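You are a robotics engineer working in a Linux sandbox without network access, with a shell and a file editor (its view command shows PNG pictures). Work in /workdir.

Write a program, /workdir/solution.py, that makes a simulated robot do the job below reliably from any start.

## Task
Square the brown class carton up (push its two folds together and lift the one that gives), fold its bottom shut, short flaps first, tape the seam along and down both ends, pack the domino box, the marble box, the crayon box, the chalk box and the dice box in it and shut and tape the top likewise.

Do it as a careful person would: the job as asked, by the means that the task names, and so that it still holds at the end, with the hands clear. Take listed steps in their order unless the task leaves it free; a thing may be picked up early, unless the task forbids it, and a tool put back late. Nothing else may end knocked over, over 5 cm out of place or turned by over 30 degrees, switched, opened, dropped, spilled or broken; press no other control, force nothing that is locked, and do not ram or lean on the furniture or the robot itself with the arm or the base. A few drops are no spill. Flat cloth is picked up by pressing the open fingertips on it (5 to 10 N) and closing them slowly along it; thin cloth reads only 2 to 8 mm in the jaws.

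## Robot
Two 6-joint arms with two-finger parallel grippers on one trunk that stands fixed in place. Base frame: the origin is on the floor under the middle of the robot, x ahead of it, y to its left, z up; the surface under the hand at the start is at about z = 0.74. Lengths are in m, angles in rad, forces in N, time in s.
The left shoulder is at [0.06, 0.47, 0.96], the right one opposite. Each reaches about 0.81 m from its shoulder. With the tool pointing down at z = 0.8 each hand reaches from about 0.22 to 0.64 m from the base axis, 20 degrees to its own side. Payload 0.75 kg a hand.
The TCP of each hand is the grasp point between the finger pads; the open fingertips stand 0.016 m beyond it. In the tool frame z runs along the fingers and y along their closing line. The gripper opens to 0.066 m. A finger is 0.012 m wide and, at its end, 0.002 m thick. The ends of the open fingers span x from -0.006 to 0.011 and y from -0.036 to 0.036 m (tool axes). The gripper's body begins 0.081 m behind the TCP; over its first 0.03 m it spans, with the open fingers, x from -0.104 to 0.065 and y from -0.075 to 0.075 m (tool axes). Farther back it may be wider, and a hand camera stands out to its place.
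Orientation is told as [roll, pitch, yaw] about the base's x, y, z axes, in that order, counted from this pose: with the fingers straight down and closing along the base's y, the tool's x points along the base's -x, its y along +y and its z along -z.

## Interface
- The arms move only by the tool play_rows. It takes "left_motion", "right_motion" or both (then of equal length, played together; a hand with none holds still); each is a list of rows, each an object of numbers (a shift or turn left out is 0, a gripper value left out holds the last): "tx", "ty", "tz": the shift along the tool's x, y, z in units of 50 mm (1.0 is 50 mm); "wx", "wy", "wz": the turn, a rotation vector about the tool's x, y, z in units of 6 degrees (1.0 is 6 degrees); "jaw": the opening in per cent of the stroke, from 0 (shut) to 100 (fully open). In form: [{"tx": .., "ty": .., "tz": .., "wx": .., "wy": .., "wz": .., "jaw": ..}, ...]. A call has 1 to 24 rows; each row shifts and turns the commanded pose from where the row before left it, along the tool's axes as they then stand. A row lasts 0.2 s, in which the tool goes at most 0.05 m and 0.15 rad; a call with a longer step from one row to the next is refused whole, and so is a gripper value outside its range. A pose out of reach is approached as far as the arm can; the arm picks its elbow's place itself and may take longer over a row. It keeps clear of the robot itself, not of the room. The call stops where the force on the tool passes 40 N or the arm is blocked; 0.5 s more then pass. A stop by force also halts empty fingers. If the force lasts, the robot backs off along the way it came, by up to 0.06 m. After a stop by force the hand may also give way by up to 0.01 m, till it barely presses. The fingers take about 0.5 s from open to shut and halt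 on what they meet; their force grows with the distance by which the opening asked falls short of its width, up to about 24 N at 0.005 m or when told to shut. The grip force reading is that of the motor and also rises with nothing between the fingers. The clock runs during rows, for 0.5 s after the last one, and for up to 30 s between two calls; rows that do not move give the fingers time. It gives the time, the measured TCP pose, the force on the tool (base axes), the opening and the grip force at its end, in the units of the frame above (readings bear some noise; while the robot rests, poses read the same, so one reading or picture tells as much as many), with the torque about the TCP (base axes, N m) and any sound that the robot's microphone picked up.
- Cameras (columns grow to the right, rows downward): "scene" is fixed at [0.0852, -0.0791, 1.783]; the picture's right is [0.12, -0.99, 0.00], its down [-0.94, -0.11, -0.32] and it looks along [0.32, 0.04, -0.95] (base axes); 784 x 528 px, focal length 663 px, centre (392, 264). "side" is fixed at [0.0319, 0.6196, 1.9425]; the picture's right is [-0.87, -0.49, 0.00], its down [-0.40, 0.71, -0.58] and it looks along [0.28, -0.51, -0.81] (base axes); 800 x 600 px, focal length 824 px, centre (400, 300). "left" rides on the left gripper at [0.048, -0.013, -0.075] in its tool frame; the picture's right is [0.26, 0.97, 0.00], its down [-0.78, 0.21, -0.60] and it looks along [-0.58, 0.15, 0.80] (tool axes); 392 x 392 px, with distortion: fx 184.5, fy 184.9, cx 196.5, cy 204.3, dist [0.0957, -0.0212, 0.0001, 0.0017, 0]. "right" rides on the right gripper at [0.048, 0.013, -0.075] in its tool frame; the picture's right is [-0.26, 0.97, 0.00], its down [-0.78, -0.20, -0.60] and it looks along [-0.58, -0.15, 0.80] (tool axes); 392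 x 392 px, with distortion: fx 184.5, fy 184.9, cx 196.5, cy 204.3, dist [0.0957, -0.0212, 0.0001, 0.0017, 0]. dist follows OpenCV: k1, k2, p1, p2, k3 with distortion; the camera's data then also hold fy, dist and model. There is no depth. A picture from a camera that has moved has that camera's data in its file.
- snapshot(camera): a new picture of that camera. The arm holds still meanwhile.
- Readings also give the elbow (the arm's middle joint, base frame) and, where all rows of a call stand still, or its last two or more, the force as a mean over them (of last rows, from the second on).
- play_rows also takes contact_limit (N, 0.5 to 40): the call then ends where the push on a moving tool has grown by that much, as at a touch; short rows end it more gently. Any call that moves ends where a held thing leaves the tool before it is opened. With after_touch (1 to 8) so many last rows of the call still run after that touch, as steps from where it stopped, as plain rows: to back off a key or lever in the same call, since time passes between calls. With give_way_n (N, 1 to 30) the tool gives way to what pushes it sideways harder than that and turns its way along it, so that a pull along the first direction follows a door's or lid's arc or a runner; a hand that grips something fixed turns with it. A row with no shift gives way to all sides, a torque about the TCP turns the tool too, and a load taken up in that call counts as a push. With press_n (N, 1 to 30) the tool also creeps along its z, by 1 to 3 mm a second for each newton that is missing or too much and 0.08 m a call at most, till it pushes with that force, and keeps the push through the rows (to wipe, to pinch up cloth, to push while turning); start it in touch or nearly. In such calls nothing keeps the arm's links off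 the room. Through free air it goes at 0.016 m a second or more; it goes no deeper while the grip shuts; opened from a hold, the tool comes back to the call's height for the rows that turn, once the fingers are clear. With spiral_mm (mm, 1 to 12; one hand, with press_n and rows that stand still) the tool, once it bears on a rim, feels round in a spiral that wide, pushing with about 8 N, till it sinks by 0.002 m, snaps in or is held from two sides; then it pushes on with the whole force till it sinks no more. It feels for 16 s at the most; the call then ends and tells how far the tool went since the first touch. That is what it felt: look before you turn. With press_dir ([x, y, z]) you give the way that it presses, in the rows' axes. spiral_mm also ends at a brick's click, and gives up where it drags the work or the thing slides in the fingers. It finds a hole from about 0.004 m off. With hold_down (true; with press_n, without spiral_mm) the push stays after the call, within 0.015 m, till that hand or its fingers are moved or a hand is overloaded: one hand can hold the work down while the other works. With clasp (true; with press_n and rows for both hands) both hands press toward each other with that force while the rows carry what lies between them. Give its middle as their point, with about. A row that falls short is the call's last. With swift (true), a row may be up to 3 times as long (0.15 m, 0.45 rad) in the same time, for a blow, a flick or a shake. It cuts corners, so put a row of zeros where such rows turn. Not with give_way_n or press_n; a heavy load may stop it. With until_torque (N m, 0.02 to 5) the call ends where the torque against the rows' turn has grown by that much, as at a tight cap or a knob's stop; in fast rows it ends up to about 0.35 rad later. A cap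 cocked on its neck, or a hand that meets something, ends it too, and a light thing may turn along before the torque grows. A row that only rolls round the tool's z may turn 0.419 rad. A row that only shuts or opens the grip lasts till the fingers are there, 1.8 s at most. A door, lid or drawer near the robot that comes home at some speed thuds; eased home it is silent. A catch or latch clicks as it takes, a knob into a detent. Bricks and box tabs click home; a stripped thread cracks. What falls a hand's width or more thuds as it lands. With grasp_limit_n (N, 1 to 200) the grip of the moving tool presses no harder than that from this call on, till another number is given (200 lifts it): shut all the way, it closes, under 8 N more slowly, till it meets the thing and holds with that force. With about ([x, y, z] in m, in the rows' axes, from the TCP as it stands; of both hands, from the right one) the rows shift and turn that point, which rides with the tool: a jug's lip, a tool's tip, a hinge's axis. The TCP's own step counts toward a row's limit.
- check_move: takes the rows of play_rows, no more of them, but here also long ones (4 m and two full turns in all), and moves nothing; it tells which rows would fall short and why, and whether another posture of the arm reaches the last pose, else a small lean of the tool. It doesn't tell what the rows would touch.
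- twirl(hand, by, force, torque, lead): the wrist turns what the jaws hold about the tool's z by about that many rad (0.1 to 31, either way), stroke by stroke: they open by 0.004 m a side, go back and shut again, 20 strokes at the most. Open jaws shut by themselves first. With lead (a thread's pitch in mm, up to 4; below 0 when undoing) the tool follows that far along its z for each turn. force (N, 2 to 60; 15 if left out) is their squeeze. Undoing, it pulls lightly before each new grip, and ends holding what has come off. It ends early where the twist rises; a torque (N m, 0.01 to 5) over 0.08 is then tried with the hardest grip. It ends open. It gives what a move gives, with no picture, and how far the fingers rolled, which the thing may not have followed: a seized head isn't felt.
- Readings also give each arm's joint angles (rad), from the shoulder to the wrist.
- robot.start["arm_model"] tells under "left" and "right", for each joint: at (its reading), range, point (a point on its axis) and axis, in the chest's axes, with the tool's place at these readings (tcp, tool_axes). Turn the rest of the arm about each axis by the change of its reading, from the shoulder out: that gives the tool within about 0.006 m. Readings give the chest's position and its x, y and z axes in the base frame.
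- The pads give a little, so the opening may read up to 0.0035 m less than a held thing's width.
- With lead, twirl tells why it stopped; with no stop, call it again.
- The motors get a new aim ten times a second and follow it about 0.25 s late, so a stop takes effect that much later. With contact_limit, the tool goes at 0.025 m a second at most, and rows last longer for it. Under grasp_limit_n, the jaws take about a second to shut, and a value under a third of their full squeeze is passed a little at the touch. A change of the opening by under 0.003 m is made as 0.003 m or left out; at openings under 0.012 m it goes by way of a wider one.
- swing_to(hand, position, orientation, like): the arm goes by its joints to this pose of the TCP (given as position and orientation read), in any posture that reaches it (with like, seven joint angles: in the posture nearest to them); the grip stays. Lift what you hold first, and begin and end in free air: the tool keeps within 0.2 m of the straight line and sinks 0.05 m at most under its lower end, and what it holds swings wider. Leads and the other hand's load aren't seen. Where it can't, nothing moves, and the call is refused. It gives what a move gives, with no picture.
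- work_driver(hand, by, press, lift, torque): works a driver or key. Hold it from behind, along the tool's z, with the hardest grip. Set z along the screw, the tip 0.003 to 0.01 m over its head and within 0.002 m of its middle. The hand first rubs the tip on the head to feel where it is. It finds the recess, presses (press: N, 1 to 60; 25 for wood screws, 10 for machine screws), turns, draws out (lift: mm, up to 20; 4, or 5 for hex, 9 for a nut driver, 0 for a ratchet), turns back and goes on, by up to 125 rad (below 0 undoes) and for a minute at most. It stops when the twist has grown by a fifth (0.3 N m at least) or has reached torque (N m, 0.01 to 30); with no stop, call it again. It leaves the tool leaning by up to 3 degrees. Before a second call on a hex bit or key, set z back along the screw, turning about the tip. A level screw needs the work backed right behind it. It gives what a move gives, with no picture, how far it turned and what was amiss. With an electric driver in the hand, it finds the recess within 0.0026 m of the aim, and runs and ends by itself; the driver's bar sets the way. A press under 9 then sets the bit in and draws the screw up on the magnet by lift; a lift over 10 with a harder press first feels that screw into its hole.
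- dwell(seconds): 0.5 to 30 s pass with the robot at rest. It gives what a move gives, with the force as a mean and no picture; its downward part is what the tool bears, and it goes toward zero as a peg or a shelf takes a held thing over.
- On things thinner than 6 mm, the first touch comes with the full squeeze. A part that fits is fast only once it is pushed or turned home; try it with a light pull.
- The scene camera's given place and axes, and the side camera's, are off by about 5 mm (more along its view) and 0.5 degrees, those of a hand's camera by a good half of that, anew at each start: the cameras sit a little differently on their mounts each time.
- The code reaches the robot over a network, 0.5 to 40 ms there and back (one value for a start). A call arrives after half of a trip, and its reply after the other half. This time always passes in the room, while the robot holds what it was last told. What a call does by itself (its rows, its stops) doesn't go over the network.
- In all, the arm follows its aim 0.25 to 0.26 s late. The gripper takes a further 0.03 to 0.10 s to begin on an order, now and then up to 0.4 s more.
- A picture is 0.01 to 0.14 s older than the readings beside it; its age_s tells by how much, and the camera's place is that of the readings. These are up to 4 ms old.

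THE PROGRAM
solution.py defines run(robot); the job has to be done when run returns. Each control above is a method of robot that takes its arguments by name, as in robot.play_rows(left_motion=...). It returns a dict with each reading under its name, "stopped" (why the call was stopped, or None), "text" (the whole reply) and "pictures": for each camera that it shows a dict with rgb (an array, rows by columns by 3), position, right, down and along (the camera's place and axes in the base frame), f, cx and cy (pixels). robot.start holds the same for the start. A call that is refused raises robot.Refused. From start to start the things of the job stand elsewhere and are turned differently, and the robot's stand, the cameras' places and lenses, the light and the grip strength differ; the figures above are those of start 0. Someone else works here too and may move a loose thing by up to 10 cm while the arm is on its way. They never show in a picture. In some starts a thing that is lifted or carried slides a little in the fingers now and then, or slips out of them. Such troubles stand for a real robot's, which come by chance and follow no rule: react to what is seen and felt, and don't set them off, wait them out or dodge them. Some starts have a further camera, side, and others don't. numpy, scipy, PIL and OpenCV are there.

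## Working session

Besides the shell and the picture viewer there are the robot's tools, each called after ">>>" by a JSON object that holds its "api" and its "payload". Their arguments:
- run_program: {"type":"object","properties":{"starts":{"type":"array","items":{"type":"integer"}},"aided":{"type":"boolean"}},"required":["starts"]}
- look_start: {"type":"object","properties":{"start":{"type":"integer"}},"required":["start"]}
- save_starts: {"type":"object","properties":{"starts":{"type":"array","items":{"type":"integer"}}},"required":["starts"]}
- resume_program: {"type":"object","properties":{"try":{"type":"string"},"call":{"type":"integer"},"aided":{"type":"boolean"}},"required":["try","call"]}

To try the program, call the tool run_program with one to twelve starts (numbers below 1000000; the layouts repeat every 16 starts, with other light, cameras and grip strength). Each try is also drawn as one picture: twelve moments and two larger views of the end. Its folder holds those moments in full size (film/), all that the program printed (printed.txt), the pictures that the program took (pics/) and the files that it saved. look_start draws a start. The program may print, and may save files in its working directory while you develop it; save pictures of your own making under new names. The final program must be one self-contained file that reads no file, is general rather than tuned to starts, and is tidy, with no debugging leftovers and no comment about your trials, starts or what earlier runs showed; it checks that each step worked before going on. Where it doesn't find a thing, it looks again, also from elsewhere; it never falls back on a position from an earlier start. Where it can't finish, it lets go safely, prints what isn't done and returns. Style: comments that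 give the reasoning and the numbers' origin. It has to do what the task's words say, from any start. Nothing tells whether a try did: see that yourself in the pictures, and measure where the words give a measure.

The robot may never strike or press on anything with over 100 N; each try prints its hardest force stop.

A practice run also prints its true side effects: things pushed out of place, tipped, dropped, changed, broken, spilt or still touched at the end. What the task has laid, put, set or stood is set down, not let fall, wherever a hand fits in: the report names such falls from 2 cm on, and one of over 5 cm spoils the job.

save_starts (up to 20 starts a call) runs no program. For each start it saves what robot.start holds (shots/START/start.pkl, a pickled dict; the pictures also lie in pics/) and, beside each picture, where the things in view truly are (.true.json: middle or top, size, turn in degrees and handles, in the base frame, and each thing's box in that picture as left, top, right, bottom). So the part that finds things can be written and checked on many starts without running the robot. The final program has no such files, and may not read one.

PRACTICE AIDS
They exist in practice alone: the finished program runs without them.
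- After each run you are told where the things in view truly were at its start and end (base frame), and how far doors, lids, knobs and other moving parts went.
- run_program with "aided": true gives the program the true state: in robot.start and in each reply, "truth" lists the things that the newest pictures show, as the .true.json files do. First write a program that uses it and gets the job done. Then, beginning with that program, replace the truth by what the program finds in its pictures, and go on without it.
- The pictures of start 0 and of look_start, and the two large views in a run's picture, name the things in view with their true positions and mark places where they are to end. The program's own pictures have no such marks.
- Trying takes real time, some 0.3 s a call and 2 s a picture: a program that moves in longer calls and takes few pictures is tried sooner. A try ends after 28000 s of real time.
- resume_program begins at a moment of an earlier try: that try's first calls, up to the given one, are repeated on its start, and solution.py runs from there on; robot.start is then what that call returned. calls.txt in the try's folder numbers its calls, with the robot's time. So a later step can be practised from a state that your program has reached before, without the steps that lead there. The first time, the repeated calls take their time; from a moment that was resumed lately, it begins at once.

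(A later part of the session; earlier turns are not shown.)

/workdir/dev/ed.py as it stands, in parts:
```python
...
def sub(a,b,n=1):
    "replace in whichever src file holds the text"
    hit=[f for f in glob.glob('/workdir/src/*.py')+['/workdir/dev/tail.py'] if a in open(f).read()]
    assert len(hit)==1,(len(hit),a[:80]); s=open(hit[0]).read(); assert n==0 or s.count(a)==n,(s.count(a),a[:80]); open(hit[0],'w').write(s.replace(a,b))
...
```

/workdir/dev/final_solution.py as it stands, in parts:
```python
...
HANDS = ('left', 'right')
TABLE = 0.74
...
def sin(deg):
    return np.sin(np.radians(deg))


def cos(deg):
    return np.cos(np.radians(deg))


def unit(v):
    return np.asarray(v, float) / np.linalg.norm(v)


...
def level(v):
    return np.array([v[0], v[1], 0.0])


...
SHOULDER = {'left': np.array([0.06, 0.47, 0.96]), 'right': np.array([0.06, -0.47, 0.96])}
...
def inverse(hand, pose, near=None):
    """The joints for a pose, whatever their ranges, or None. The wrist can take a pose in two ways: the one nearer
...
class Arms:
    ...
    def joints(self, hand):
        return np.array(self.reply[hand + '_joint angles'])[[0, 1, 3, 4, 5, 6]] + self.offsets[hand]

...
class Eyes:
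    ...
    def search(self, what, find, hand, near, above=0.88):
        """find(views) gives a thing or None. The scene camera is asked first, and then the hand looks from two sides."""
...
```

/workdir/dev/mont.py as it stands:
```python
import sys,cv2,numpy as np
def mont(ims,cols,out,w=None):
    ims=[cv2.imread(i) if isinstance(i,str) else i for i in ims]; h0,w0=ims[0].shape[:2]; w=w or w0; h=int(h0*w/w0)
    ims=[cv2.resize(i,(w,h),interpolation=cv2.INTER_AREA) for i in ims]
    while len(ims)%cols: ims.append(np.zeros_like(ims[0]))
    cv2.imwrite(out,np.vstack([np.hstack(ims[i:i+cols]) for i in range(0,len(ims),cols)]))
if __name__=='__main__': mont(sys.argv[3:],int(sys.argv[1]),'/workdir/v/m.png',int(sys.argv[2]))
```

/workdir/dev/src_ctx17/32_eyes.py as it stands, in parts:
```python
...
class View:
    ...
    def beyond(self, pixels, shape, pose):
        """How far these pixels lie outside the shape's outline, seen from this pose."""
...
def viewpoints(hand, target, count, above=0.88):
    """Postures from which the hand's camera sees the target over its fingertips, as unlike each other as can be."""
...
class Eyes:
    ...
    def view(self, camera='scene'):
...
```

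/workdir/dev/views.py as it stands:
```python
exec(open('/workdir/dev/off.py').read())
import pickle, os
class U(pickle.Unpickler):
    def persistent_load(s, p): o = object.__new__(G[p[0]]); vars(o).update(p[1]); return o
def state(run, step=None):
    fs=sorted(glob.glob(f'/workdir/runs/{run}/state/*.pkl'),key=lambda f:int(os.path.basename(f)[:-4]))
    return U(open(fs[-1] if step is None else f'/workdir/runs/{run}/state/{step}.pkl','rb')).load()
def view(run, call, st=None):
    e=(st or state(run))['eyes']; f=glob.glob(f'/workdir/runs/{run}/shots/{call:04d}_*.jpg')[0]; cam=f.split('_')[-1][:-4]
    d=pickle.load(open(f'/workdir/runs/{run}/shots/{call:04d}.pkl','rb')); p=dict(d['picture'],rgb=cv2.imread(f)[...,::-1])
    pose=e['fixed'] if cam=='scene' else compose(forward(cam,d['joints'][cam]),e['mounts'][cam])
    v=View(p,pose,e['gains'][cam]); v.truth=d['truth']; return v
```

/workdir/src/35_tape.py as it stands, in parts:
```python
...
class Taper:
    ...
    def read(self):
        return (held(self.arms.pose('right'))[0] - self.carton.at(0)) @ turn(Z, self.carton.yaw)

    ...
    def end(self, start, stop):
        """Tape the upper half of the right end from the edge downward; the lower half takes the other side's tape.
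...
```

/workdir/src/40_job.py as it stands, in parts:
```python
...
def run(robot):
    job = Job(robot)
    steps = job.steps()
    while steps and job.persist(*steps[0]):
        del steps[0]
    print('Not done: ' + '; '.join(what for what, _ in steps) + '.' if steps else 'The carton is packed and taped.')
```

```bash
cd /workdir; grep calibrated runs/115*/log.txt | cut -c10-200; grep "~" runs/115_start19/log.txt | awk '$1>=59 && $1<=72' | cut -c1-150;  grep -E " (slide|pressed) " runs/111_start3/log.txt
```

```text
start19/log.txt:42 calibrated B(0.436,-0.062 y-119.4 c0) 0.419 [-0.265 -0.607  0.172  1.688 -2.556 -0.216] [-0.518 -0.748  0.369  0.046 -1.666 -5.511] [ 51.035 -15.109 -74.535] [ 50.552  16.5
start20/log.txt:44 calibrated B(0.433,-0.122 y-81.3 c0) 0.480 [-0.235 -0.21  -0.042 -0.852  1.651  0.612] [ 0.685 -0.511  0.242 -0.988 -1.21  -5.645] [ 48.762 -15.44  -72.886] [ 47.099  15.02
start21/log.txt:34 calibrated B(0.368,-0.259 y-68.5 c0) 0.423 [  0.01   11.569 -17.477   0.998   4.014   0.762] [ 0.842 -0.91   0.458 -5.172  0.879 -2.761] [  56.466  -11.973 -109.463] [ 46.5
start24/log.txt:42 calibrated B(0.435,-0.158 y-99.3 c0) 0.457 [-1.032 -0.731  0.675  1.721  1.955 -0.388] [ 2.686 -0.454  0.164 -6.274 -0.211  2.436] [ 47.564 -11.729 -71.968] [ 57.592  13.31
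start26/log.txt:32 calibrated B(0.461,-0.198 y-63.1 c0) 0.448 [ 1.072 -1.207  1.751 -3.462  1.005  2.692] [-0.365 -1.249  0.926  2.526  1.302 -1.196] [ 45.445 -13.829 -72.749] [ 47.039  12.76
start27/log.txt:44 calibrated B(0.435,-0.115 y-101.7 c0) 0.382 [ 0.195 -0.052 -0.063 -3.633  1.577 -4.571] [ 2.318 -0.039 -0.471 -3.936 -2.259 -3.383] [ 52.368 -11.185 -73.638] [ 49.959  13.0
start29/log.txt:45 calibrated B(0.403,-0.036 y-62.4 c0) 0.419 [ 1.175 -0.101  0.11  -3.509  2.024 -0.194] [ 0.737 -0.315  0.037 -1.316  1.956 -1.499] [ 46.141 -12.591 -70.556] [ 50.415  13.44
start30/log.txt:43 calibrated B(0.385,-0.143 y-107.7 c0) 0.425 [ 0.715 -0.162  0.146 -1.048 -1.16   3.3  ] [ 0.664 -0.037 -0.36  -3.117  1.968  0.68 ] [ 48.412 -11.999 -74.381] [ 50.525  13.5
59     ~ r t=125.1 at [ 0.417 -0.115  0.895] miss [ 5  1 -1] rot [0 0 0] bias [0 0 0] F [-2 -3  0] w 0.0660 q [ 0.8  0.5  1.4  0.   1.2 -0.4]
60     ~ r t=126.3 at [ 0.429 -0.104  0.839] miss [-4 -5 -5] rot [-1  0  0] bias [ 4  1 -1] F [-1  1  1] w 0.0660 q [ 0.8  0.6  1.4  0.   1.  -0.4]
61     ~ r t=127.0 at [ 0.427 -0.11   0.832] miss [-2  0  2] rot [0 0 0] bias [ 1 -4 -5] F [1 0 0] w 0.0660 q [ 0.8  0.6  1.4  0.   1.  -0.4]
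62     ~ r t=128.2 at [ 0.428 -0.107  0.785] miss [-2  1 -1] rot [0 0 0] bias [ 1 -4 -5] F [-1  0  1] w 0.0660 q [ 0.8  0.7  1.4  0.   0.9 -0.4]
63     ~ r t=129.1 at [ 0.429 -0.106  0.778] miss [-3  1  0] rot [0 0 0] bias [ 1 -4 -5] F [0 1 1] w 0.0660 q [ 0.8  0.7  1.4  0.   0.9 -0.4]
64     ~ r t=129.9 at [ 0.429 -0.107  0.776] miss [-3  1 -1] rot [0 0 0] bias [ 1 -4 -5] F [ 0 -1  4] w 0.0660 q [ 0.8  0.8  1.4  0.   0.9 -0.4]
65     ~ r t=130.6 at [ 0.429 -0.106  0.776] miss [-3  0 -4] rot [0 0 0] bias [ 1 -4 -5] F [-1 -2  6] w 0.0660 q [ 0.8  0.8  1.4  0.   0.9 -0.4]
66     ~ r t=131.4 at [ 0.429 -0.106  0.776] miss [-3  0  0] rot [0 0 0] bias [ 1 -4 -5] F [0 0 7] w 0.0660 q [ 0.8  0.8  1.4  0.   0.9 -0.4]
67     ~ r t=132.3 at [ 0.429 -0.105  0.775] miss [-3  0  1] rot [0 0 0] bias [  1  -4 -14] F [-4 -4 16] w 0.0660 q [ 0.8  0.8  1.4  0.   0.9 -0.4]
68     ~ r t=133.3 at [ 0.432 -0.103  0.776] miss [-4 -1  0] rot [-1  0  1] bias [  1  -4 -14] F [-5 -6 16] w 0.0660 q [ 0.8  0.8  1.4  0.1  0.9 -0.5]
69     ~ r t=134.2 at [ 0.431 -0.101  0.775] miss [-1  0  1] rot [0 0 0] bias [ -2  -4 -14] F [-2 -3 13] w 0.0660 q [ 0.8  0.8  1.4  0.   0.9 -0.5]
70     ~ r t=135.3 at [ 0.433 -0.099  0.776] miss [-1  1  1] rot [0 0 1] bias [ -3  -4 -14] F [-5 -5 15] w 0.0660 q [ 0.8  0.8  1.3  0.1  1.  -0.6]
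71     ~ r t=137.2 at [ 0.425 -0.111  0.87 ] miss [ 5  2 16] rot [ 1 -1  0] bias [0 0 0] F [ 0 -1 -3] w 0.0660 q [ 0.8  0.6  1.3  0.   1.2 -0.6]
72     ~ r t=142.6 at [ 0.223 -0.624  1.115] miss [-3  4  5] rot [-1  0  0] bias [0 0 0] F [ 1 -1  0] w 0.0660 q [-0.8 -0.4  1.8  0.   1.8 -0.8]
45 slide B(0.435,-0.060 y-119.1 c0) B(0.455,-0.010 y-105.0 c0) -0.016 0.024
54 pressed 0.021 [-2.8 -4.3 15.6]
60 slide B(0.467,-0.026 y-116.2 c0) B(0.455,-0.010 y-105.0 c0) 0.000 0.024
68 pressed 0.021 [-6.5 -7.2 19.9]
74 slide B(0.466,-0.021 y-114.0 c0) B(0.455,-0.010 y-105.0 c0) 0.007 0.024
82 pressed 0.021 [-4.4 -6.6 18.4]
88 slide B(0.464,-0.020 y-112.5 c0) B(0.455,-0.010 y-105.0 c0) 0.011 0.024
96 pressed 0.020 [-5.3 -6.9 18.9]
```

```bash
cd /workdir; grep -n "^def calibrate" -A52 src/32_eyes.py | cut -d- -f2- | cut -c1-200; grep -n "^def viewpoints" -A24 src/32_eyes.py | cut -d- -f2- | cut -c1-200
```

```text
170:def calibrate(blank, scene, shots, mounts):
    """Fit the outline of the flat carton in the scene and in each hand's (view, joints). Returns the carton, the scene
    camera's pose, and for each hand the offsets of its joints and the pose of its camera in the tool."""
    tips = {hand: finger_corners([view for view, _ in shots[hand]], mounts[hand]) for hand in HANDS}
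    # What each value is likely to be off by: the carton, the cameras as the task tells it, and 3 degrees a joint.
    camera = np.array([0.005, 0.005, 0.01] + [np.radians(0.5)] * 3)
    spread = np.concatenate([(0.05, 0.05, 10), camera] + [np.full(6, np.radians(3)), 0.6 * camera] * 2)

    def unpack(values):
        shift, lens, *arms = np.split(values * spread, np.arange(3, 33, 6))
        flat = Blank(blank.middle + level(shift), blank.yaw + shift[2])
        return flat, moved(scene.pose, lens), dict(zip(HANDS, arms[::2])), {hand: moved(mounts[hand], arm) for hand, arm in zip(HANDS, arms[1::2])}

    def cameras(values):
        flat, fixed, offsets, riding = unpack(values)
        return flat.shape(), riding, [(scene, fixed)] + [(view, compose(forward(hand, joints + offsets[hand]), riding[hand]))
                                                          for hand in HANDS for view, joints in shots[hand]]

    def misses(values):
        shape, riding, posed = cameras(values)
        return np.concatenate([values] + [view.beyond(rim, shape, pose) / 1.5 for (view, pose), rim in zip(posed, rims)] + [
            (shots[hand][0][0].pixels(FINGER_CORNERS, riding[hand]) - tips[hand]).ravel() for hand in HANDS])

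    values = np.zeros(len(spread))
    for loss in 'soft_l1', 'cauchy':
        shape, _, posed = cameras(values)
        for view, pose in posed:
            view.pose = pose if view is not scene else view.pose
        rims = [rim[::max(1, len(rim) // 40)] for rim in (view.rim(shape) for view, _ in posed)]
        fit = least_squares(misses, values, loss=loss, ftol=1e-4, max_nfev=40)
        values = fit.x
    return *unpack(values), 1.5 * np.median(np.abs(fit.fun[len(values):]))


def viewpoints(hand, target, count, above=0.88):
    """Postures from which the hand's camera sees the target over its fingertips, as unlike each other as can be."""
    sight, eye = frame(np.array([-0.43, -0.15 * MIRROR[hand], 0.8]), X), np.array([0.048, 0.013 * MIRROR[hand], -0.075])
    postures = []
    for tilt, side, roll in itertools.product((10, 25, 40), range(0, 360, 45), range(0, 360, 45)):
        axes = frame(lean(way(side), tilt), way(roll)) @ sight.T
        pose = target - 0.34 * lean(way(side), tilt) - axes @ eye, axes
        hull = hand_points(pose, STROKE)
        if reach(hand, [pose]) > 0.015 and hull[:, 2].min() > above and hull[:, 0].max() < 0.58 and pose[0][0] > 0.25:
            postures.append(inverse(hand, pose))
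    chosen = sorted(postures, key=lambda q: np.abs(q - inverse(hand, PARKED[hand])).max())[:1]
    while len(chosen) < min(count, len(postures)):
        # The nearer a joint is to the shoulder, the more it moves the hand.
        chosen.append(max(postures, key=lambda q: np.linalg.norm((q - chosen) * (2, 2, 2, 1, 1.5, 0.6), axis=1).min()))
    return chosen


SEARCH = np.arange(-0.12, 0.121, 0.04)       # someone may have moved a thing by 10 cm

204:def viewpoints(hand, target, count, above=0.88):
    """Postures from which the hand's camera sees the target over its fingertips, as unlike each other as can be."""
    sight, eye = frame(np.array([-0.43, -0.15 * MIRROR[hand], 0.8]), X), np.array([0.048, 0.013 * MIRROR[hand], -0.075])
    postures = []
    for tilt, side, roll in itertools.product((10, 25, 40), range(0, 360, 45), range(0, 360, 45)):
        axes = frame(lean(way(side), tilt), way(roll)) @ sight.T
        pose = target - 0.34 * lean(way(side), tilt) - axes @ eye, axes
        hull = hand_points(pose, STROKE)
        if reach(hand, [pose]) > 0.015 and hull[:, 2].min() > above and hull[:, 0].max() < 0.58 and pose[0][0] > 0.25:
            postures.append(inverse(hand, pose))
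    chosen = sorted(postures, key=lambda q: np.abs(q - inverse(hand, PARKED[hand])).max())[:1]
    while len(chosen) < min(count, len(postures)):
        # The nearer a joint is to the shoulder, the more it moves the hand.
        chosen.append(max(postures, key=lambda q: np.linalg.norm((q - chosen) * (2, 2, 2, 1, 1.5, 0.6), axis=1).min()))
    return chosen


SEARCH = np.arange(-0.12, 0.121, 0.04)       # someone may have moved a thing by 10 cm


class Eyes:
    """Finds the things of the job by laying their outlines over the pictures. What is grey, as the arms are, counts
    neither for nor against a thing, so that it may be partly hidden."""

    def __init__(self, arms, things):
```

```bash
cd /workdir; python3 - <<'E'
import glob,re,numpy as np
np.set_printoptions(precision=2,suppress=True,linewidth=200)
D={}
for d in sorted(glob.glob('runs/1[01]*')):
    for l in open(d+'/log.txt'):
        if ' calibrated ' in l:
            v=[float(x) for x in re.findall(r'-?\d+\.?\d*',l)]; D[d.split('_')[1]]=v; break
A=np.array([v for k,v in D.items() if k!='start21']); print(len(A)); print(A[:,6:].std(0)); print(np.abs(A[:,6:18]).max(0)); print({k:int(v[0]) for k,v in D.items()})
E
ls runs/115_start21/shots/*.jpg | head -18 | xargs -n1 basename | tr '\n' ' '; python3 dev/mont.py 5 260 $(ls runs/115_start21/shots/*_left.jpg | head -5) $(ls runs/115_start26/shots/*_left.jpg | head -5)
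```

```text
29
[1.   0.52 0.61 2.82 1.47 1.76 1.39 0.39 0.41 3.05 1.51 2.81 2.02 1.72 3.06 2.86 1.88 2.75]
[2.11 1.53 1.75 4.74 2.62 4.57 2.94 1.56 1.14 6.37 2.65 6.2 ]
{'start1': 37, 'start10': 31, 'start2': 37, 'start3': 44, 'start4': 44, 'start5': 30, 'start6': 45, 'start7': 45, 'start8': 42, 'start9': 44, 'start0': 45, 'start11': 41, 'start12': 40, 'start13': 46, 'start14': 45, 'start15': 45, 'start17': 36, 'start18': 41, 'start22': 45, 'start23': 45, 'start25': 44, 'start28': 39, 'start19': 42, 'start20': 44, 'start21': 34, 'start24': 42, 'start26': 32, 'start27': 44, 'start29': 45, 'start30': 43}
0002_scene.jpg 0005_left.jpg 0008_left.jpg 0012_right.jpg 0014_right.jpg 0016_right.jpg 0019_right.jpg 0022_right.jpg 0024_right.jpg 0029_right.jpg 0031_right.jpg 0034_scene.jpg 0035_scene.jpg 0051_scene.jpg 0069_scene.jpg 0079_scene.jpg 0096_scene.jpg 0106_scene.jpg 
```

View /workdir/v/m.png

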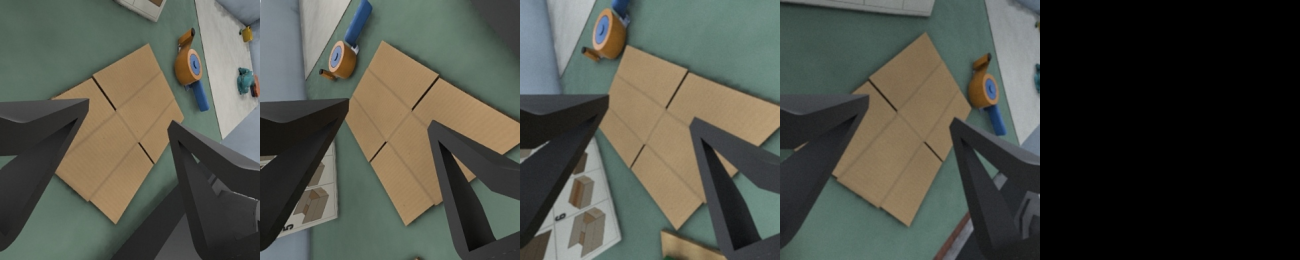

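```bash
cd /workdir; cat > /tmp/e1.py <<'E'
exec(open('/workdir/dev/ed.py').read())
sub('''the cameras as the task tells it, and 3 degrees a joint.''','''the cameras as the task tells it, and the arm's and wrist's joints.''')
sub('''[np.full(6, np.radians(3)), 0.6 * camera] * 2)''','''[np.radians((1.5, 1, 1, 3, 2, 3)), 0.6 * camera] * 2)''')
sub('''        return np.concatenate([values] + [view.beyond(''','''        # Split in nine, the values' own part stays small enough not to be taken for outliers.
        return np.concatenate([values / 3] * 9 + [view.beyond(''')
sub('''np.abs(fit.fun[len(values):]))''','''np.abs(fit.fun[9 * len(values):]))''')
sub('''            postures.append(inverse(hand, pose))
''','''            postures.append(inverse(hand, pose))
    inward = level(SHOULDER[hand] - target) + 0.3 * X
    if len(postures) < 3 * count and np.linalg.norm(inward) > 0.1:      # the lens is wide, and sees it off the middle too
        return viewpoints(hand, target + 0.04 * unit(inward), count, above)
''')
E
python3 /tmp/e1.py; python3 dev/build.py; sed -n '/^class Eyes/,/def search/p' src/32_eyes.py | tail -32; cat > dev/g2.py <<'E'
exec(open('/workdir/dev/views.py').read())
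import time
for t in (0.40,-0.34),(0.5,-0.275),(0.44,-0.21),(0.39,-0.14):
    t0=time.time(); print(t,[np.std(viewpoints(h,np.array([*t,TABLE]),8),0).round(2) for h in HANDS],time.time()-t0)
E
python3 dev/g2.py
```

```text
    """Finds the things of the job by laying their outlines over the pictures. What is grey, as the arms are, counts
    neither for nor against a thing, so that it may be partly hidden."""

    def __init__(self, arms, things):
        self.arms, self.things = arms, things
        self.fixed, self.mounts, self.gains = None, {}, {}       # the scene camera's pose, the hand cameras', and their balance
        self.latest = None, None

    def view(self, camera='scene'):
        if camera == 'scene' and self.latest[0] is self.arms.reply:
            return self.latest[1]       # nothing has been done since
        picture = self.arms.call('snapshot', camera=camera)['pictures'][camera]
        pose = np.array(picture['position']), frame(np.array(picture['along']), np.array(picture['right']))
        if camera in HANDS:
            position, axes = self.arms.read_pose(camera)
            mount = self.mounts.setdefault(camera, ((pose[0] - position) @ axes, axes.T @ pose[1]))
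            pose = compose(self.arms.pose(camera), mount)
        view = View(picture, self.fixed if self.fixed and camera == 'scene' else pose, self.gains.get(camera))
        self.gains[camera], self.latest = view.gains, (self.arms.reply if camera == 'scene' else None, view)
        return view

    def tour(self, hand, postures):
        """Views from these postures, the nearest first, with the joints as they were."""
        postures, shots = list(postures), []
        while postures:
            postures.sort(key=lambda q: np.abs(q - self.arms.joints(hand)).max())
            self.arms.travel({hand: forward(hand, postures.pop(0))}, {hand: 100})
            shots.append((self.view(hand), self.arms.joints(hand)))
        self.arms.travel({hand: PARKED[hand]})
        return shots

    def search(self, what, find, hand, near, above=0.88):
(0.4, -0.34) [array([0.23, 0.16, 0.33, 0.64, 0.32, 1.73]), array([0.47, 0.5 , 0.61, 0.72, 0.49, 2.17])] 0.13869833946228027
(0.5, -0.275) [array([0.26, 0.17, 0.42, 0.85, 0.36, 1.94]), array([0.34, 0.35, 0.58, 0.62, 0.51, 1.93])] 0.13413143157958984
(0.44, -0.21) [array([0.24, 0.2 , 0.44, 0.86, 0.39, 1.79]), array([0.47, 0.3 , 0.53, 0.87, 0.44, 1.85])] 0.10127639770507812
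(0.39, -0.14) [array([0.23, 0.16, 0.33, 0.64, 0.32, 1.73]), array([0.38, 0.4 , 0.61, 0.86, 0.6 , 1.75])] 0.050774335861206055
```

```bash
cd /workdir; cat dev/push.py | head -30; grep "~" runs/115_start19/log.txt | awk '$1>=175 && $1<=195' | cut -c1-125 | sed 's/rot.*bias/bias/'
```

```text
import glob,re,sys
num=lambda s:[float(x) for x in re.findall(r'-?\d+\.?\d*',s)]
for d in [d for a in sys.argv[1:] for d in sorted(glob.glob(f'runs/{a}_*'))]:
    L=open(d+'/log.txt').read().split('step 2 ')[0].split('\n'); out=None
    for i,l in enumerate(L):
        w=l.split()
        if len(w)<2: continue
        if w[1]=='down': v=num(l); out=[d[5:].replace('_start','/'),'down z%.0f F%.0f:'%(v[9]*1e3,v[12])]; p=[]
        if w[1]=='push':
            v=num(l); p.append('%.0f/%.0f,%.0f z%.0f'%(v[1],v[5],v[6],v[8]*1e3))
            if not any('push' in x for x in L[i+1:i+4]): print(*out,len(p),'|',p[0],'..',' | '.join(p[-5:]),'SNAG' if any('SNAG' in x for x in L[i+1:i+14]) else '')
175     ~ l t=292.7 at [0.495 0.119 0.759] miss [-1  0 -5] bias [-3  0 -3] F [-4  3  8] w 0.0000 q [0.6 0.9 1.1 0
176     ~ r t=293.4 at [ 0.352 -0.314  0.761] miss [1 0 4] bias [-1 -4 -4] F [-1  1  4] w 0.0660 q [ 0.4  0.3  2.
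177     ~ r t=294.2 at [ 0.351 -0.315  0.761] miss [2 0 4] bias [-1 -4 -1] F [0 1 0] w 0.0660 q [ 0.4  0.3  2.
178     ~ r t=294.9 at [ 0.35  -0.315  0.762] miss [2 0 3] bias [ 1 -4  2] F [ 1  0 -3] w 0.0660 q [ 0.4  0.3 
179     ~ r t=295.7 at [ 0.352 -0.314  0.765] miss [0 0 0] bias [ 2 -3  4] F [ 2  0 -2] w 0.0660 q [ 0.4  0.3  2.
180     ~ l t=296.4 at [0.496 0.12  0.759] miss [-1  0 -5] bias [-3  0 -3] F [-5  5 11] w 0.0000 q [ 0.6  0.9  1.
180     ~ r t=296.4 at [ 0.354 -0.31   0.767] miss [ 1  2 -2] bias [ 2 -3  4] F [-1  0 -1] w 0.0660 q [ 0.4  0.3 
181     ~ l t=297.2 at [0.496 0.12  0.759] miss [-1  0 -5] bias [-4  0 -3] F [-3  3 11] w 0.0000 q [ 0.6  0.9  1.
181     ~ r t=297.2 at [ 0.358 -0.303  0.769] miss [-1  1 -4] bias [ 2 -3  3] F [-1  0  1] w 0.0660 q [ 0.4  0.3 
182     ~ l t=297.9 at [0.496 0.12  0.759] miss [-1  0 -5] bias [-5  0 -3] F [-2  3 12] w 0.0000 q [ 0.6  0.9  1.
182     ~ r t=297.9 at [ 0.359 -0.296  0.766] miss [ 1  1 -1] bias [ 2 -3  0] F [-1 -1  1] w 0.0660 q [ 0.4  0.4 
183     ~ l t=298.9 at [0.495 0.119 0.758] miss [ 0  0 -4] bias [-5  0 -3] F [-2  2 12] w 0.0000 q [0.6 0.9 1.1 0
183     ~ r t=298.9 at [ 0.363 -0.289  0.766] miss [-1  1 -1] bias [ 2 -3 -1] F [-1 -2  1] w 0.0660 q [ 0.4  0.4 
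184     ~ l t=299.6 at [0.496 0.119 0.759] miss [-1  0 -5] bias [-6  0 -3] F [-1  2 12] w 0.0000 q [0.6 0.9 1.1 0
184     ~ r t=299.6 at [ 0.364 -0.285  0.765] miss [0 3 0] bias [ 1 -3 -1] F [-2 -3  0] w 0.0660 q [ 0.4  0.4  2.
185     ~ l t=300.4 at [0.496 0.12  0.759] miss [-1 -1 -5] bias [-6  0 -3] F [-2  3  9] w 0.0000 q [0.6 0.9 1.1 0
185     ~ r t=300.4 at [ 0.366 -0.283  0.763] miss [1 8 2] bias [ 1 -3 -1] F [-4 -6  1] w 0.0660 q [ 0.4  0.4  2.
186     ~ l t=301.1 at [0.498 0.123 0.759] miss [-3 -4 -5] bias [-7  0 -3] F [-1  4 10] w 0.0000 q [0.6 0.9 1.1 0
186     ~ r t=301.1 at [ 0.367 -0.28   0.763] miss [ 2 11  2] bias [-1 -2  0] F [-4 -9  0] w 0.0660 q [ 0.5  0.4 
187     ~ l t=301.9 at [0.501 0.128 0.759] miss [-7 -8 -5] bias [-9 -2 -3] F [ 0  6 10] w 0.0000 q [0.5 0.9 1.
187     ~ r t=301.9 at [ 0.368 -0.275  0.764] miss [ 3 13  1] bias [-2 -2  1] F [ -4 -10   2] w 0.0660 q [ 0.5  0
188     ~ l t=302.6 at [0.503 0.13  0.759] miss [ -8 -11  -5] bias [-13  -7  -3] F [ 1  9 13] w 0.0000 q [0.5 
188     ~ r t=302.6 at [ 0.371 -0.274  0.764] miss [ 3 18  1] bias [-3 -1  2] F [ -6 -14   0] w 0.0660 q [ 0.5  0
189     ~ r t=303.6 at [ 0.37  -0.273  0.766] miss [ 7 17 11] bias [-3 -1  2] F [-3 -9 -2] w 0.0660 q [ 0.5  0
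190     ~ r t=304.7 at [ 0.373 -0.272  0.788] miss [ 5 17  3] bias [-2 -1 10] F [ -3 -10  -2] w 0.0660 q [ 0.5  0
191     ~ r t=305.7 at [ 0.375 -0.27   0.804] miss [ 4 19  0] bias [-3  0 13] F [ -4 -12  -2] w 0.0660 q [ 0.5  0
192     ~ r t=306.8 at [ 0.376 -0.27   0.818] miss [ 5 22 -1] bias [-4  1 16] F [ -5 -15  -1] w 0.0660 q [ 0.5  0
193     ~ r t=307.8 at [ 0.377 -0.267  0.835] miss [ 4 21 -5] bias [-5  3 20] F [ -6 -17   1] w 0.0660 q [ 0.5  0
194     ~ r t=308.7 at [ 0.378 -0.263  0.854] miss [ 4 19 -9] bias [-6  5 22] F [ -4 -15   0] w 0.0660 q [ 0.5  0
195     ~ r t=310.7 at [ 0.366 -0.27   0.805] miss [  4  -7 -26] bias [-6  5 22] F [ 0 -1  0] w 0.0660 q [ 0.5
```

```bash
cd /workdir; cat > dev/opens.py <<'E'
import glob,re,sys,numpy as np
num=lambda s:[float(x) for x in re.findall(r'-?\d+\.?\d*',s)]
for d in [d for a in sys.argv[1:] for d in sorted(glob.glob(f'runs/{a}_*'))]:
    L=open(d+'/log.txt').read().split('#### step 3 ')[0].split('\n'); yaw=None
    for i,l in enumerate(L):
        w=l.split()
        if len(w)<2: continue
        if w[1]=='blank': b=num(l)[1:4]
        if w[1]=='push' and not any(' push ' in x for x in L[i+1:i+4]):
            v=num(l); u=np.array([np.cos(np.radians(b[2])),np.sin(np.radians(b[2]))]); seq=[]; end='ok'; lft=''
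            for x in L[i+1:i+22]:
                if 'SNAG' in x: end='CLIMB' if 'climbed' in x else 'RISE' if 'rises' in x else 'SLIP' if 'slipped' in x else 'other'; break
                if '~ r' in x and len(seq)<7: r=num(x); seq.append('%d'%(np.array(r[14:16])@u))
                if '~ l' in x and not lft: r=num(x); lft='L%.0f'%(np.array(r[14:16])@u)
            print(d[5:].replace('_start','/').ljust(7),end.ljust(5),'(%.2f %.2f %.0f)'%tuple(b),'L F%.0f z%.0f miss%.0f'%(v[1],v[2],v[3]*1e3),'R F%.0f z%.0f miss%.0f h%.0f'%(v[5],v[6],v[7]*1e3,v[8]*1e3),' '.join(seq),lft)
E
python3 dev/opens.py 110 111 115 | sort -k2,2 -s
```

```text
111/3   RISE  (0.46 -0.02 -111) L F-9 z12 miss15 R F14 z1 miss-16 h764 9 11 12 14 14 17 0 
111/5   RISE  (0.43 -0.18 -75) L F-8 z10 miss2 R F14 z-1 miss-50 h767 14 13 15 14 13 11 11 L-11
110/0   ok    (0.44 -0.10 -95) L F-8 z12 miss3 R F18 z8 miss-27 h765 14 13 14 14 11 7 4 L-9
110/3   ok    (0.46 -0.02 -109) L F-4 z10 miss2 R F13 z5 miss-13 h764 7 10 8 8 9 9 5 L-6
110/4   ok    (0.42 -0.10 -92) L F-9 z10 miss6 R F16 z8 miss-32 h766 16 14 14 13 9 5 3 L-7
110/5   ok    (0.43 -0.18 -79) L F-5 z8 miss0 R F13 z-1 miss-38 h766 12 12 12 12 9 9 6 L-12
110/8   ok    (0.44 -0.09 -94) L F-6 z5 miss6 R F13 z8 miss-24 h765 12 11 10 8 7 7 4 L-7
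111/3   ok    (0.46 -0.02 -110) L F-3 z10 miss2 R F15 z7 miss-15 h764 8 9 9 8 7 7 3 L-6
111/5   ok    (0.44 -0.20 -82) L F-10 z15 miss2 R F14 z-0 miss-37 h766 13 12 12 11 9 6 6 L-9
110/0   other (0.44 -0.10 -89) L F-6 z12 miss4 R F13 z2 miss-32 h764 11 11 13 12 11 11 9 L-11
115/19  CLIMB (0.46 -0.03 -113) L F-3 z12 miss2 R F14 z11 miss-14 h763  
115/27  CLIMB (0.41 -0.09 -91) L F-3 z7 miss4 R F12 z10 miss-26 h764  
115/19  RISE  (0.46 -0.02 -110) L F-9 z13 miss13 R F15 z0 miss-18 h764 9 10 12 15 18 15 0 
115/19  RISE  (0.47 -0.01 -111) L F-8 z10 miss14 R F14 z0 miss-17 h763 9 11 13 15 16 17 2 
115/19  RISE  (0.45 -0.01 -106) L F-6 z11 miss8 R F13 z2 miss-16 h763 7 9 12 12 13 14 0 
115/19  RISE  (0.45 -0.01 -107) L F-6 z12 miss11 R F14 z1 miss-20 h764 10 10 10 13 14 17 0 
115/19  RISE  (0.46 -0.00 -108) L F-8 z11 miss12 R F15 z2 miss-18 h763 10 12 13 17 15 18 1 
115/24  RISE  (0.44 -0.12 -104) L F-5 z11 miss10 R F13 z0 miss-19 h762 11 11 12 13 14 15 0 
115/24  RISE  (0.45 -0.11 -106) L F-11 z10 miss15 R F14 z1 miss-21 h762 13 13 13 14 15 16 0 
115/24  RISE  (0.46 -0.10 -107) L F-7 z9 miss11 R F13 z2 miss-18 h762 10 11 14 13 12 14 0 
115/27  RISE  (0.42 -0.11 -89) L F-5 z8 miss2 R F13 z0 miss-30 h762 11 14 13 13 13 14 1 
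115/30  RISE  (0.42 -0.13 -93) L F-9 z12 miss4 R F14 z1 miss-32 h762 14 12 14 15 13 13 0 
110/10  ok    (0.39 -0.18 -74) L F-9 z12 miss1 R F13 z-1 miss-32 h767 10 11 10 10 6 5 4 L-10
110/11  ok    (0.42 -0.10 -89) L F-11 z9 miss7 R F15 z1 miss-33 h764 14 12 12 13 11 5 4 L-10
110/14  ok    (0.43 -0.14 -93) L F-11 z14 miss8 R F15 z2 miss-36 h766 16 0 0 0 0 0 0 L-3
110/14  ok    (0.43 -0.14 -90) L F-7 z10 miss5 R F13 z1 miss-33 h765 9 10 10 9 7 4 3 L-10
110/15  ok    (0.42 -0.06 -97) L F-6 z12 miss0 R F14 z2 miss-22 h762 12 12 11 10 8 5 4 L-6
110/15  ok    (0.42 -0.06 -97) L F-6 z13 miss-0 R F13 z2 miss-22 h766 12 11 11 10 5 2 3 L-3
110/17  ok    (0.43 -0.11 -86) L F-6 z12 miss1 R F12 z-1 miss-31 h768 9 10 10 8 6 4 3 L-8
111/17  ok    (0.45 -0.13 -94) L F-11 z11 miss9 R F16 z2 miss-38 h767 14 15 14 14 10 8 6 L-10
111/18  ok    (0.40 -0.17 -92) L F-7 z12 miss5 R F13 z1 miss-26 h763 9 12 11 10 8 7 4 L-8
111/22  ok    (0.43 -0.08 -87) L F-6 z12 miss3 R F12 z0 miss-33 h765 12 11 11 10 8 5 4 L-7
111/23  ok    (0.44 -0.03 -96) L F-5 z8 miss1 R F12 z8 miss-19 h766 10 8 9 10 7 3 3 L-5
111/25  ok    (0.42 -0.12 -74) L F-5 z11 miss1 R F16 z-1 miss-50 h765 17 16 13 13 11 7 7 L-8
111/28  ok    (0.45 -0.15 -95) L F-9 z9 miss4 R F14 z2 miss-28 h765 11 12 12 11 7 4 3 L-8
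115/20  ok    (0.43 -0.12 -82) L F-5 z12 miss0 R F12 z3 miss-30 h766 13 10 11 11 8 5 6 L-8
115/24  ok    (0.43 -0.10 -105) L F-2 z7 miss5 R F12 z8 miss-17 h763 9 11 9 10 7 6 5 L-6
115/26  ok    (0.46 -0.20 -63) L F-9 z15 miss-0 R F13 z-1 miss-37 h768 12 11 12 12 8 6 4 L-17
115/27  ok    (0.40 -0.09 -87) L F-9 z13 miss2 R F12 z1 miss-23 h766 9 9 10 9 7 4 5 L-12
115/29  ok    (0.42 -0.01 -76) L F-7 z11 miss2 R F13 z5 miss-48 h765 12 12 13 11 8 7 4 L-8
115/30  ok    (0.42 -0.14 -92) L F-9 z9 miss6 R F14 z4 miss-30 h765 12 10 10 10 9 5 3 L-7
110/17  other (0.47 -0.17 -106) L F5 z4 miss-1 R F3 z4 miss-13 h773  
110/17  other (0.47 -0.17 -106) L F3 z4 miss-1 R F0 z1 miss-1 h774  
```

```bash
cd /workdir; sed -i "s/        if w\[1\]=='blank': b=num(l)\[1:4\]/&\n        if w[1]=='down': dz=num(l)[9]/; s/v\[8\]\*1e3)/(v[8]-dz)*1e3)/" dev/opens.py; python3 dev/opens.py 10 11 2>/dev/null | head -0; python3 - <<'E'
import subprocess,re,glob
runs=sorted({d.split('/')[1][:3] for d in glob.glob('/workdir/runs/1[01]*'.replace('/workdir/',''))})
out=subprocess.run(['python3','dev/opens.py',*[r for r in runs if r>='105']],capture_output=True,text=True).stdout
R={}
for l in out.splitlines():
    m=re.search(r'R F(-?\d+) z(-?\d+) miss(-?\d+) h(-?\d+)',l); R.setdefault(int(m[4]),[]).append(l.split()[1][0]+m[2])
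for h in sorted(R): print(h,*sorted(R[h]))
E
```

```text
1 R2
2 C11 R0 R1 R2 R2 o5 o7
3 R0 R0 R0 R1 R1 R1 o-1 o1 o2 o2 o5 o8
4 C10 o-1 o-1 o1 o2 o8
5 o-0 o-1 o-1 o-2 o2 o5 o5 o8 o8 o8
6 R-1 o-0 o0 o1 o1 o1 o2 o3 o4 o4 o7
7 S11 S18 o-0 o-2 o1 o2 o2
9 S12 S18
10 o4
11 o1
```

```bash
cd /workdir; grep -E "~|pressed" runs/115_start21/log.txt | awk '$1>=36 && $1<=46' | cut -c1-150; grep -h pressed runs/11[015]*/log.txt | sed 's/.*\[//; s/\]//' | awk '{printf "%d ", $3}'; echo; grep -v "~" runs/115_start26/log.txt | awk '$1>=520' | grep -vE " (top|end|PROBE) |rip" | cut -c1-170 | head -24
```

```text
36     ~ r t=92.3 at [ 0.409 -0.35   0.899] miss [-4 -3 -5] rot [0 1 0] bias [0 0 0] F [1 1 1] w 0.0659 q [ 0.3  0.2  1.9  0.1  1.1 -1.7]
37     ~ r t=93.4 at [ 0.403 -0.35   0.835] miss [-1  2 -2] rot [0 0 0] bias [-3 -2 -4] F [1 1 0] w 0.0659 q [ 0.3  0.3  2.   0.1  0.9 -1.7]
38     ~ r t=94.5 at [ 0.403 -0.345  0.785] miss [-2  1 -1] rot [0 0 0] bias [-3 -2 -4] F [ 0 -1  1] w 0.0659 q [ 0.3  0.4  2.   0.1  0.7 -1.8]
39     ~ r t=95.5 at [ 0.403 -0.345  0.779] miss [-2  1 -1] rot [0 0 0] bias [-3 -2 -4] F [0 0 2] w 0.0659 q [ 0.3  0.4  2.   0.1  0.7 -1.8]
40     ~ r t=96.2 at [ 0.402 -0.345  0.776] miss [-1  1 -1] rot [0 0 0] bias [-3 -2 -4] F [0 0 1] w 0.0659 q [ 0.3  0.4  2.   0.1  0.7 -1.8]
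41     ~ r t=96.9 at [ 0.403 -0.345  0.774] miss [-2  1 -2] rot [0 0 0] bias [-3 -2 -4] F [-1 -1  5] w 0.0659 q [ 0.3  0.4  2.   0.1  0.7 -1.8]
42     ~ r t=97.6 at [ 0.403 -0.345  0.774] miss [-2  1  0] rot [0 0 0] bias [-3 -2 -4] F [-1  0  6] w 0.0659 q [ 0.3  0.4  2.   0.1  0.7 -1.8]
43     ~ r t=98.5 at [ 0.403 -0.344  0.773] miss [-2  0  1] rot [-1  0  0] bias [ -3  -2 -16] F [-11  -5  34] w 0.0651 q [ 0.3  0.4  2.   0.2  0.7 -1.
43 pressed [-0.   -0.   -0.01] [-10.8  -5.4  33.5]
44     ~ r t=99.8 at [ 0.418 -0.334  0.774] miss [-4 11  0] rot [0 1 1] bias [ -3  -2 -16] F [-11 -10  33] w 0.0659 q [ 0.3  0.5  2.   0.1  0.7 -1.7]
45     ~ r t=101.2 at [ 0.435 -0.307  0.774] miss [-7  6 -1] rot [0 1 1] bias [ -7   7 -16] F [ -6 -10  26] w 0.0659 q [ 0.4  0.5  1.9  0.1  0.7 -1.5]
46     ~ r t=102.6 at [ 0.445 -0.283  0.775] miss [-4  3 -1] rot [0 0 1] bias [-13  12 -16] F [-5 -9 23] w 0.0651 q [ 0.4  0.6  1.8  0.1  0.8 -1.4]
16 22 14 22 21 21 20 18 16 18 15 18 17 17 13 17 15 21 15 12 19 17 26 15 19 18 18 19 19 21 26 21 23 15 14 17 17 20 17 25 33 12 14 18 22 20 24 13 24 23 17 16 19 29 12 14 27 11 
521 fit C(0.358,-0.157 y-50.2 c90 L90 R90 N90 F90) 0.946 0.036
521 gun 1 [ 0.383 -0.636 17.25 ] 0.352 0.900
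521 gun -1 [   0.462   -0.608 -158.25 ] 0.666 0.000
521 gun 0 [ 0.392 -0.64  27.   ] 0.305 0.352
529 gun 1 [ 0.382 -0.634 15.375] 0.884 0.891
530 taped [0.568 0.568 0.576 0.578 0.588 0.596 0.606 0.379 0.383 0.387 0.382 0.385] [0.384 0.389 0.388 0.392 0.39  0.39  0.391 0.39  0.391 0.392 0.387 0.383]
530 bench C(0.360,-0.162 y-52.0 c90 L0 R0 N0 F0) 0.025
530 room 0.022 0.012
540 gun 1 [ 0.385 -0.631 15.   ] 0.938 0.697
545 gun 1 [ 0.387 -0.631 15.375] 0.890 0.916
550   !! heard: thud
550   !! stopped in row 6 (right hand): the held thing left the tool; the commanded pose is now the measured one
550 SNAG tape the other half of the bottom stopped in row 6 (right hand): the held thing left the tool; the commanded pose is now the measured one glide:354 < travel:383 
551 == snag t=946 C(0.362,-0.165 y-48.8 c88 L90 R90 N90 F90) l miss [0 0 0] F [-1  1  3] w 0.0659 r miss [0 0 0] F [0 1 0] w 0.0000
562 fit C(0.359,-0.156 y-50.0 c90 L90 R90 N90 F90) 0.945 0.038
562 gun 1 [  0.485  -0.724 120.   ] 0.020 0.185
562 gun -1 [ 0.291 -0.641 15.   ] 0.000 0.000
562 gun 0 [  0.482  -0.713 122.25 ] 0.031 0.324
570 gun 1 [  0.496  -0.716 124.5  ] 0.196 0.235
570 gun -1 [  0.492  -0.713 147.   ] 0.245 0.928
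570 gun 0 [  0.478  -0.696 131.25 ] 0.278 0.425
570 SNAG tape the other half of the bottom the tape gun is not to be seen search:1044 < gun:1149 < find_gun:1936 < bring_gun:2030 < ready_gun:2038 < tape_half:2057
571 == snag t=977 C(0.364,-0.167 y-49.0 c90 Lnan Rnan Nnan Fnan)
573 fit C(0.359,-0.156 y-50.0 c90 L90 R90 N90 F90) 0.945 0.038
```

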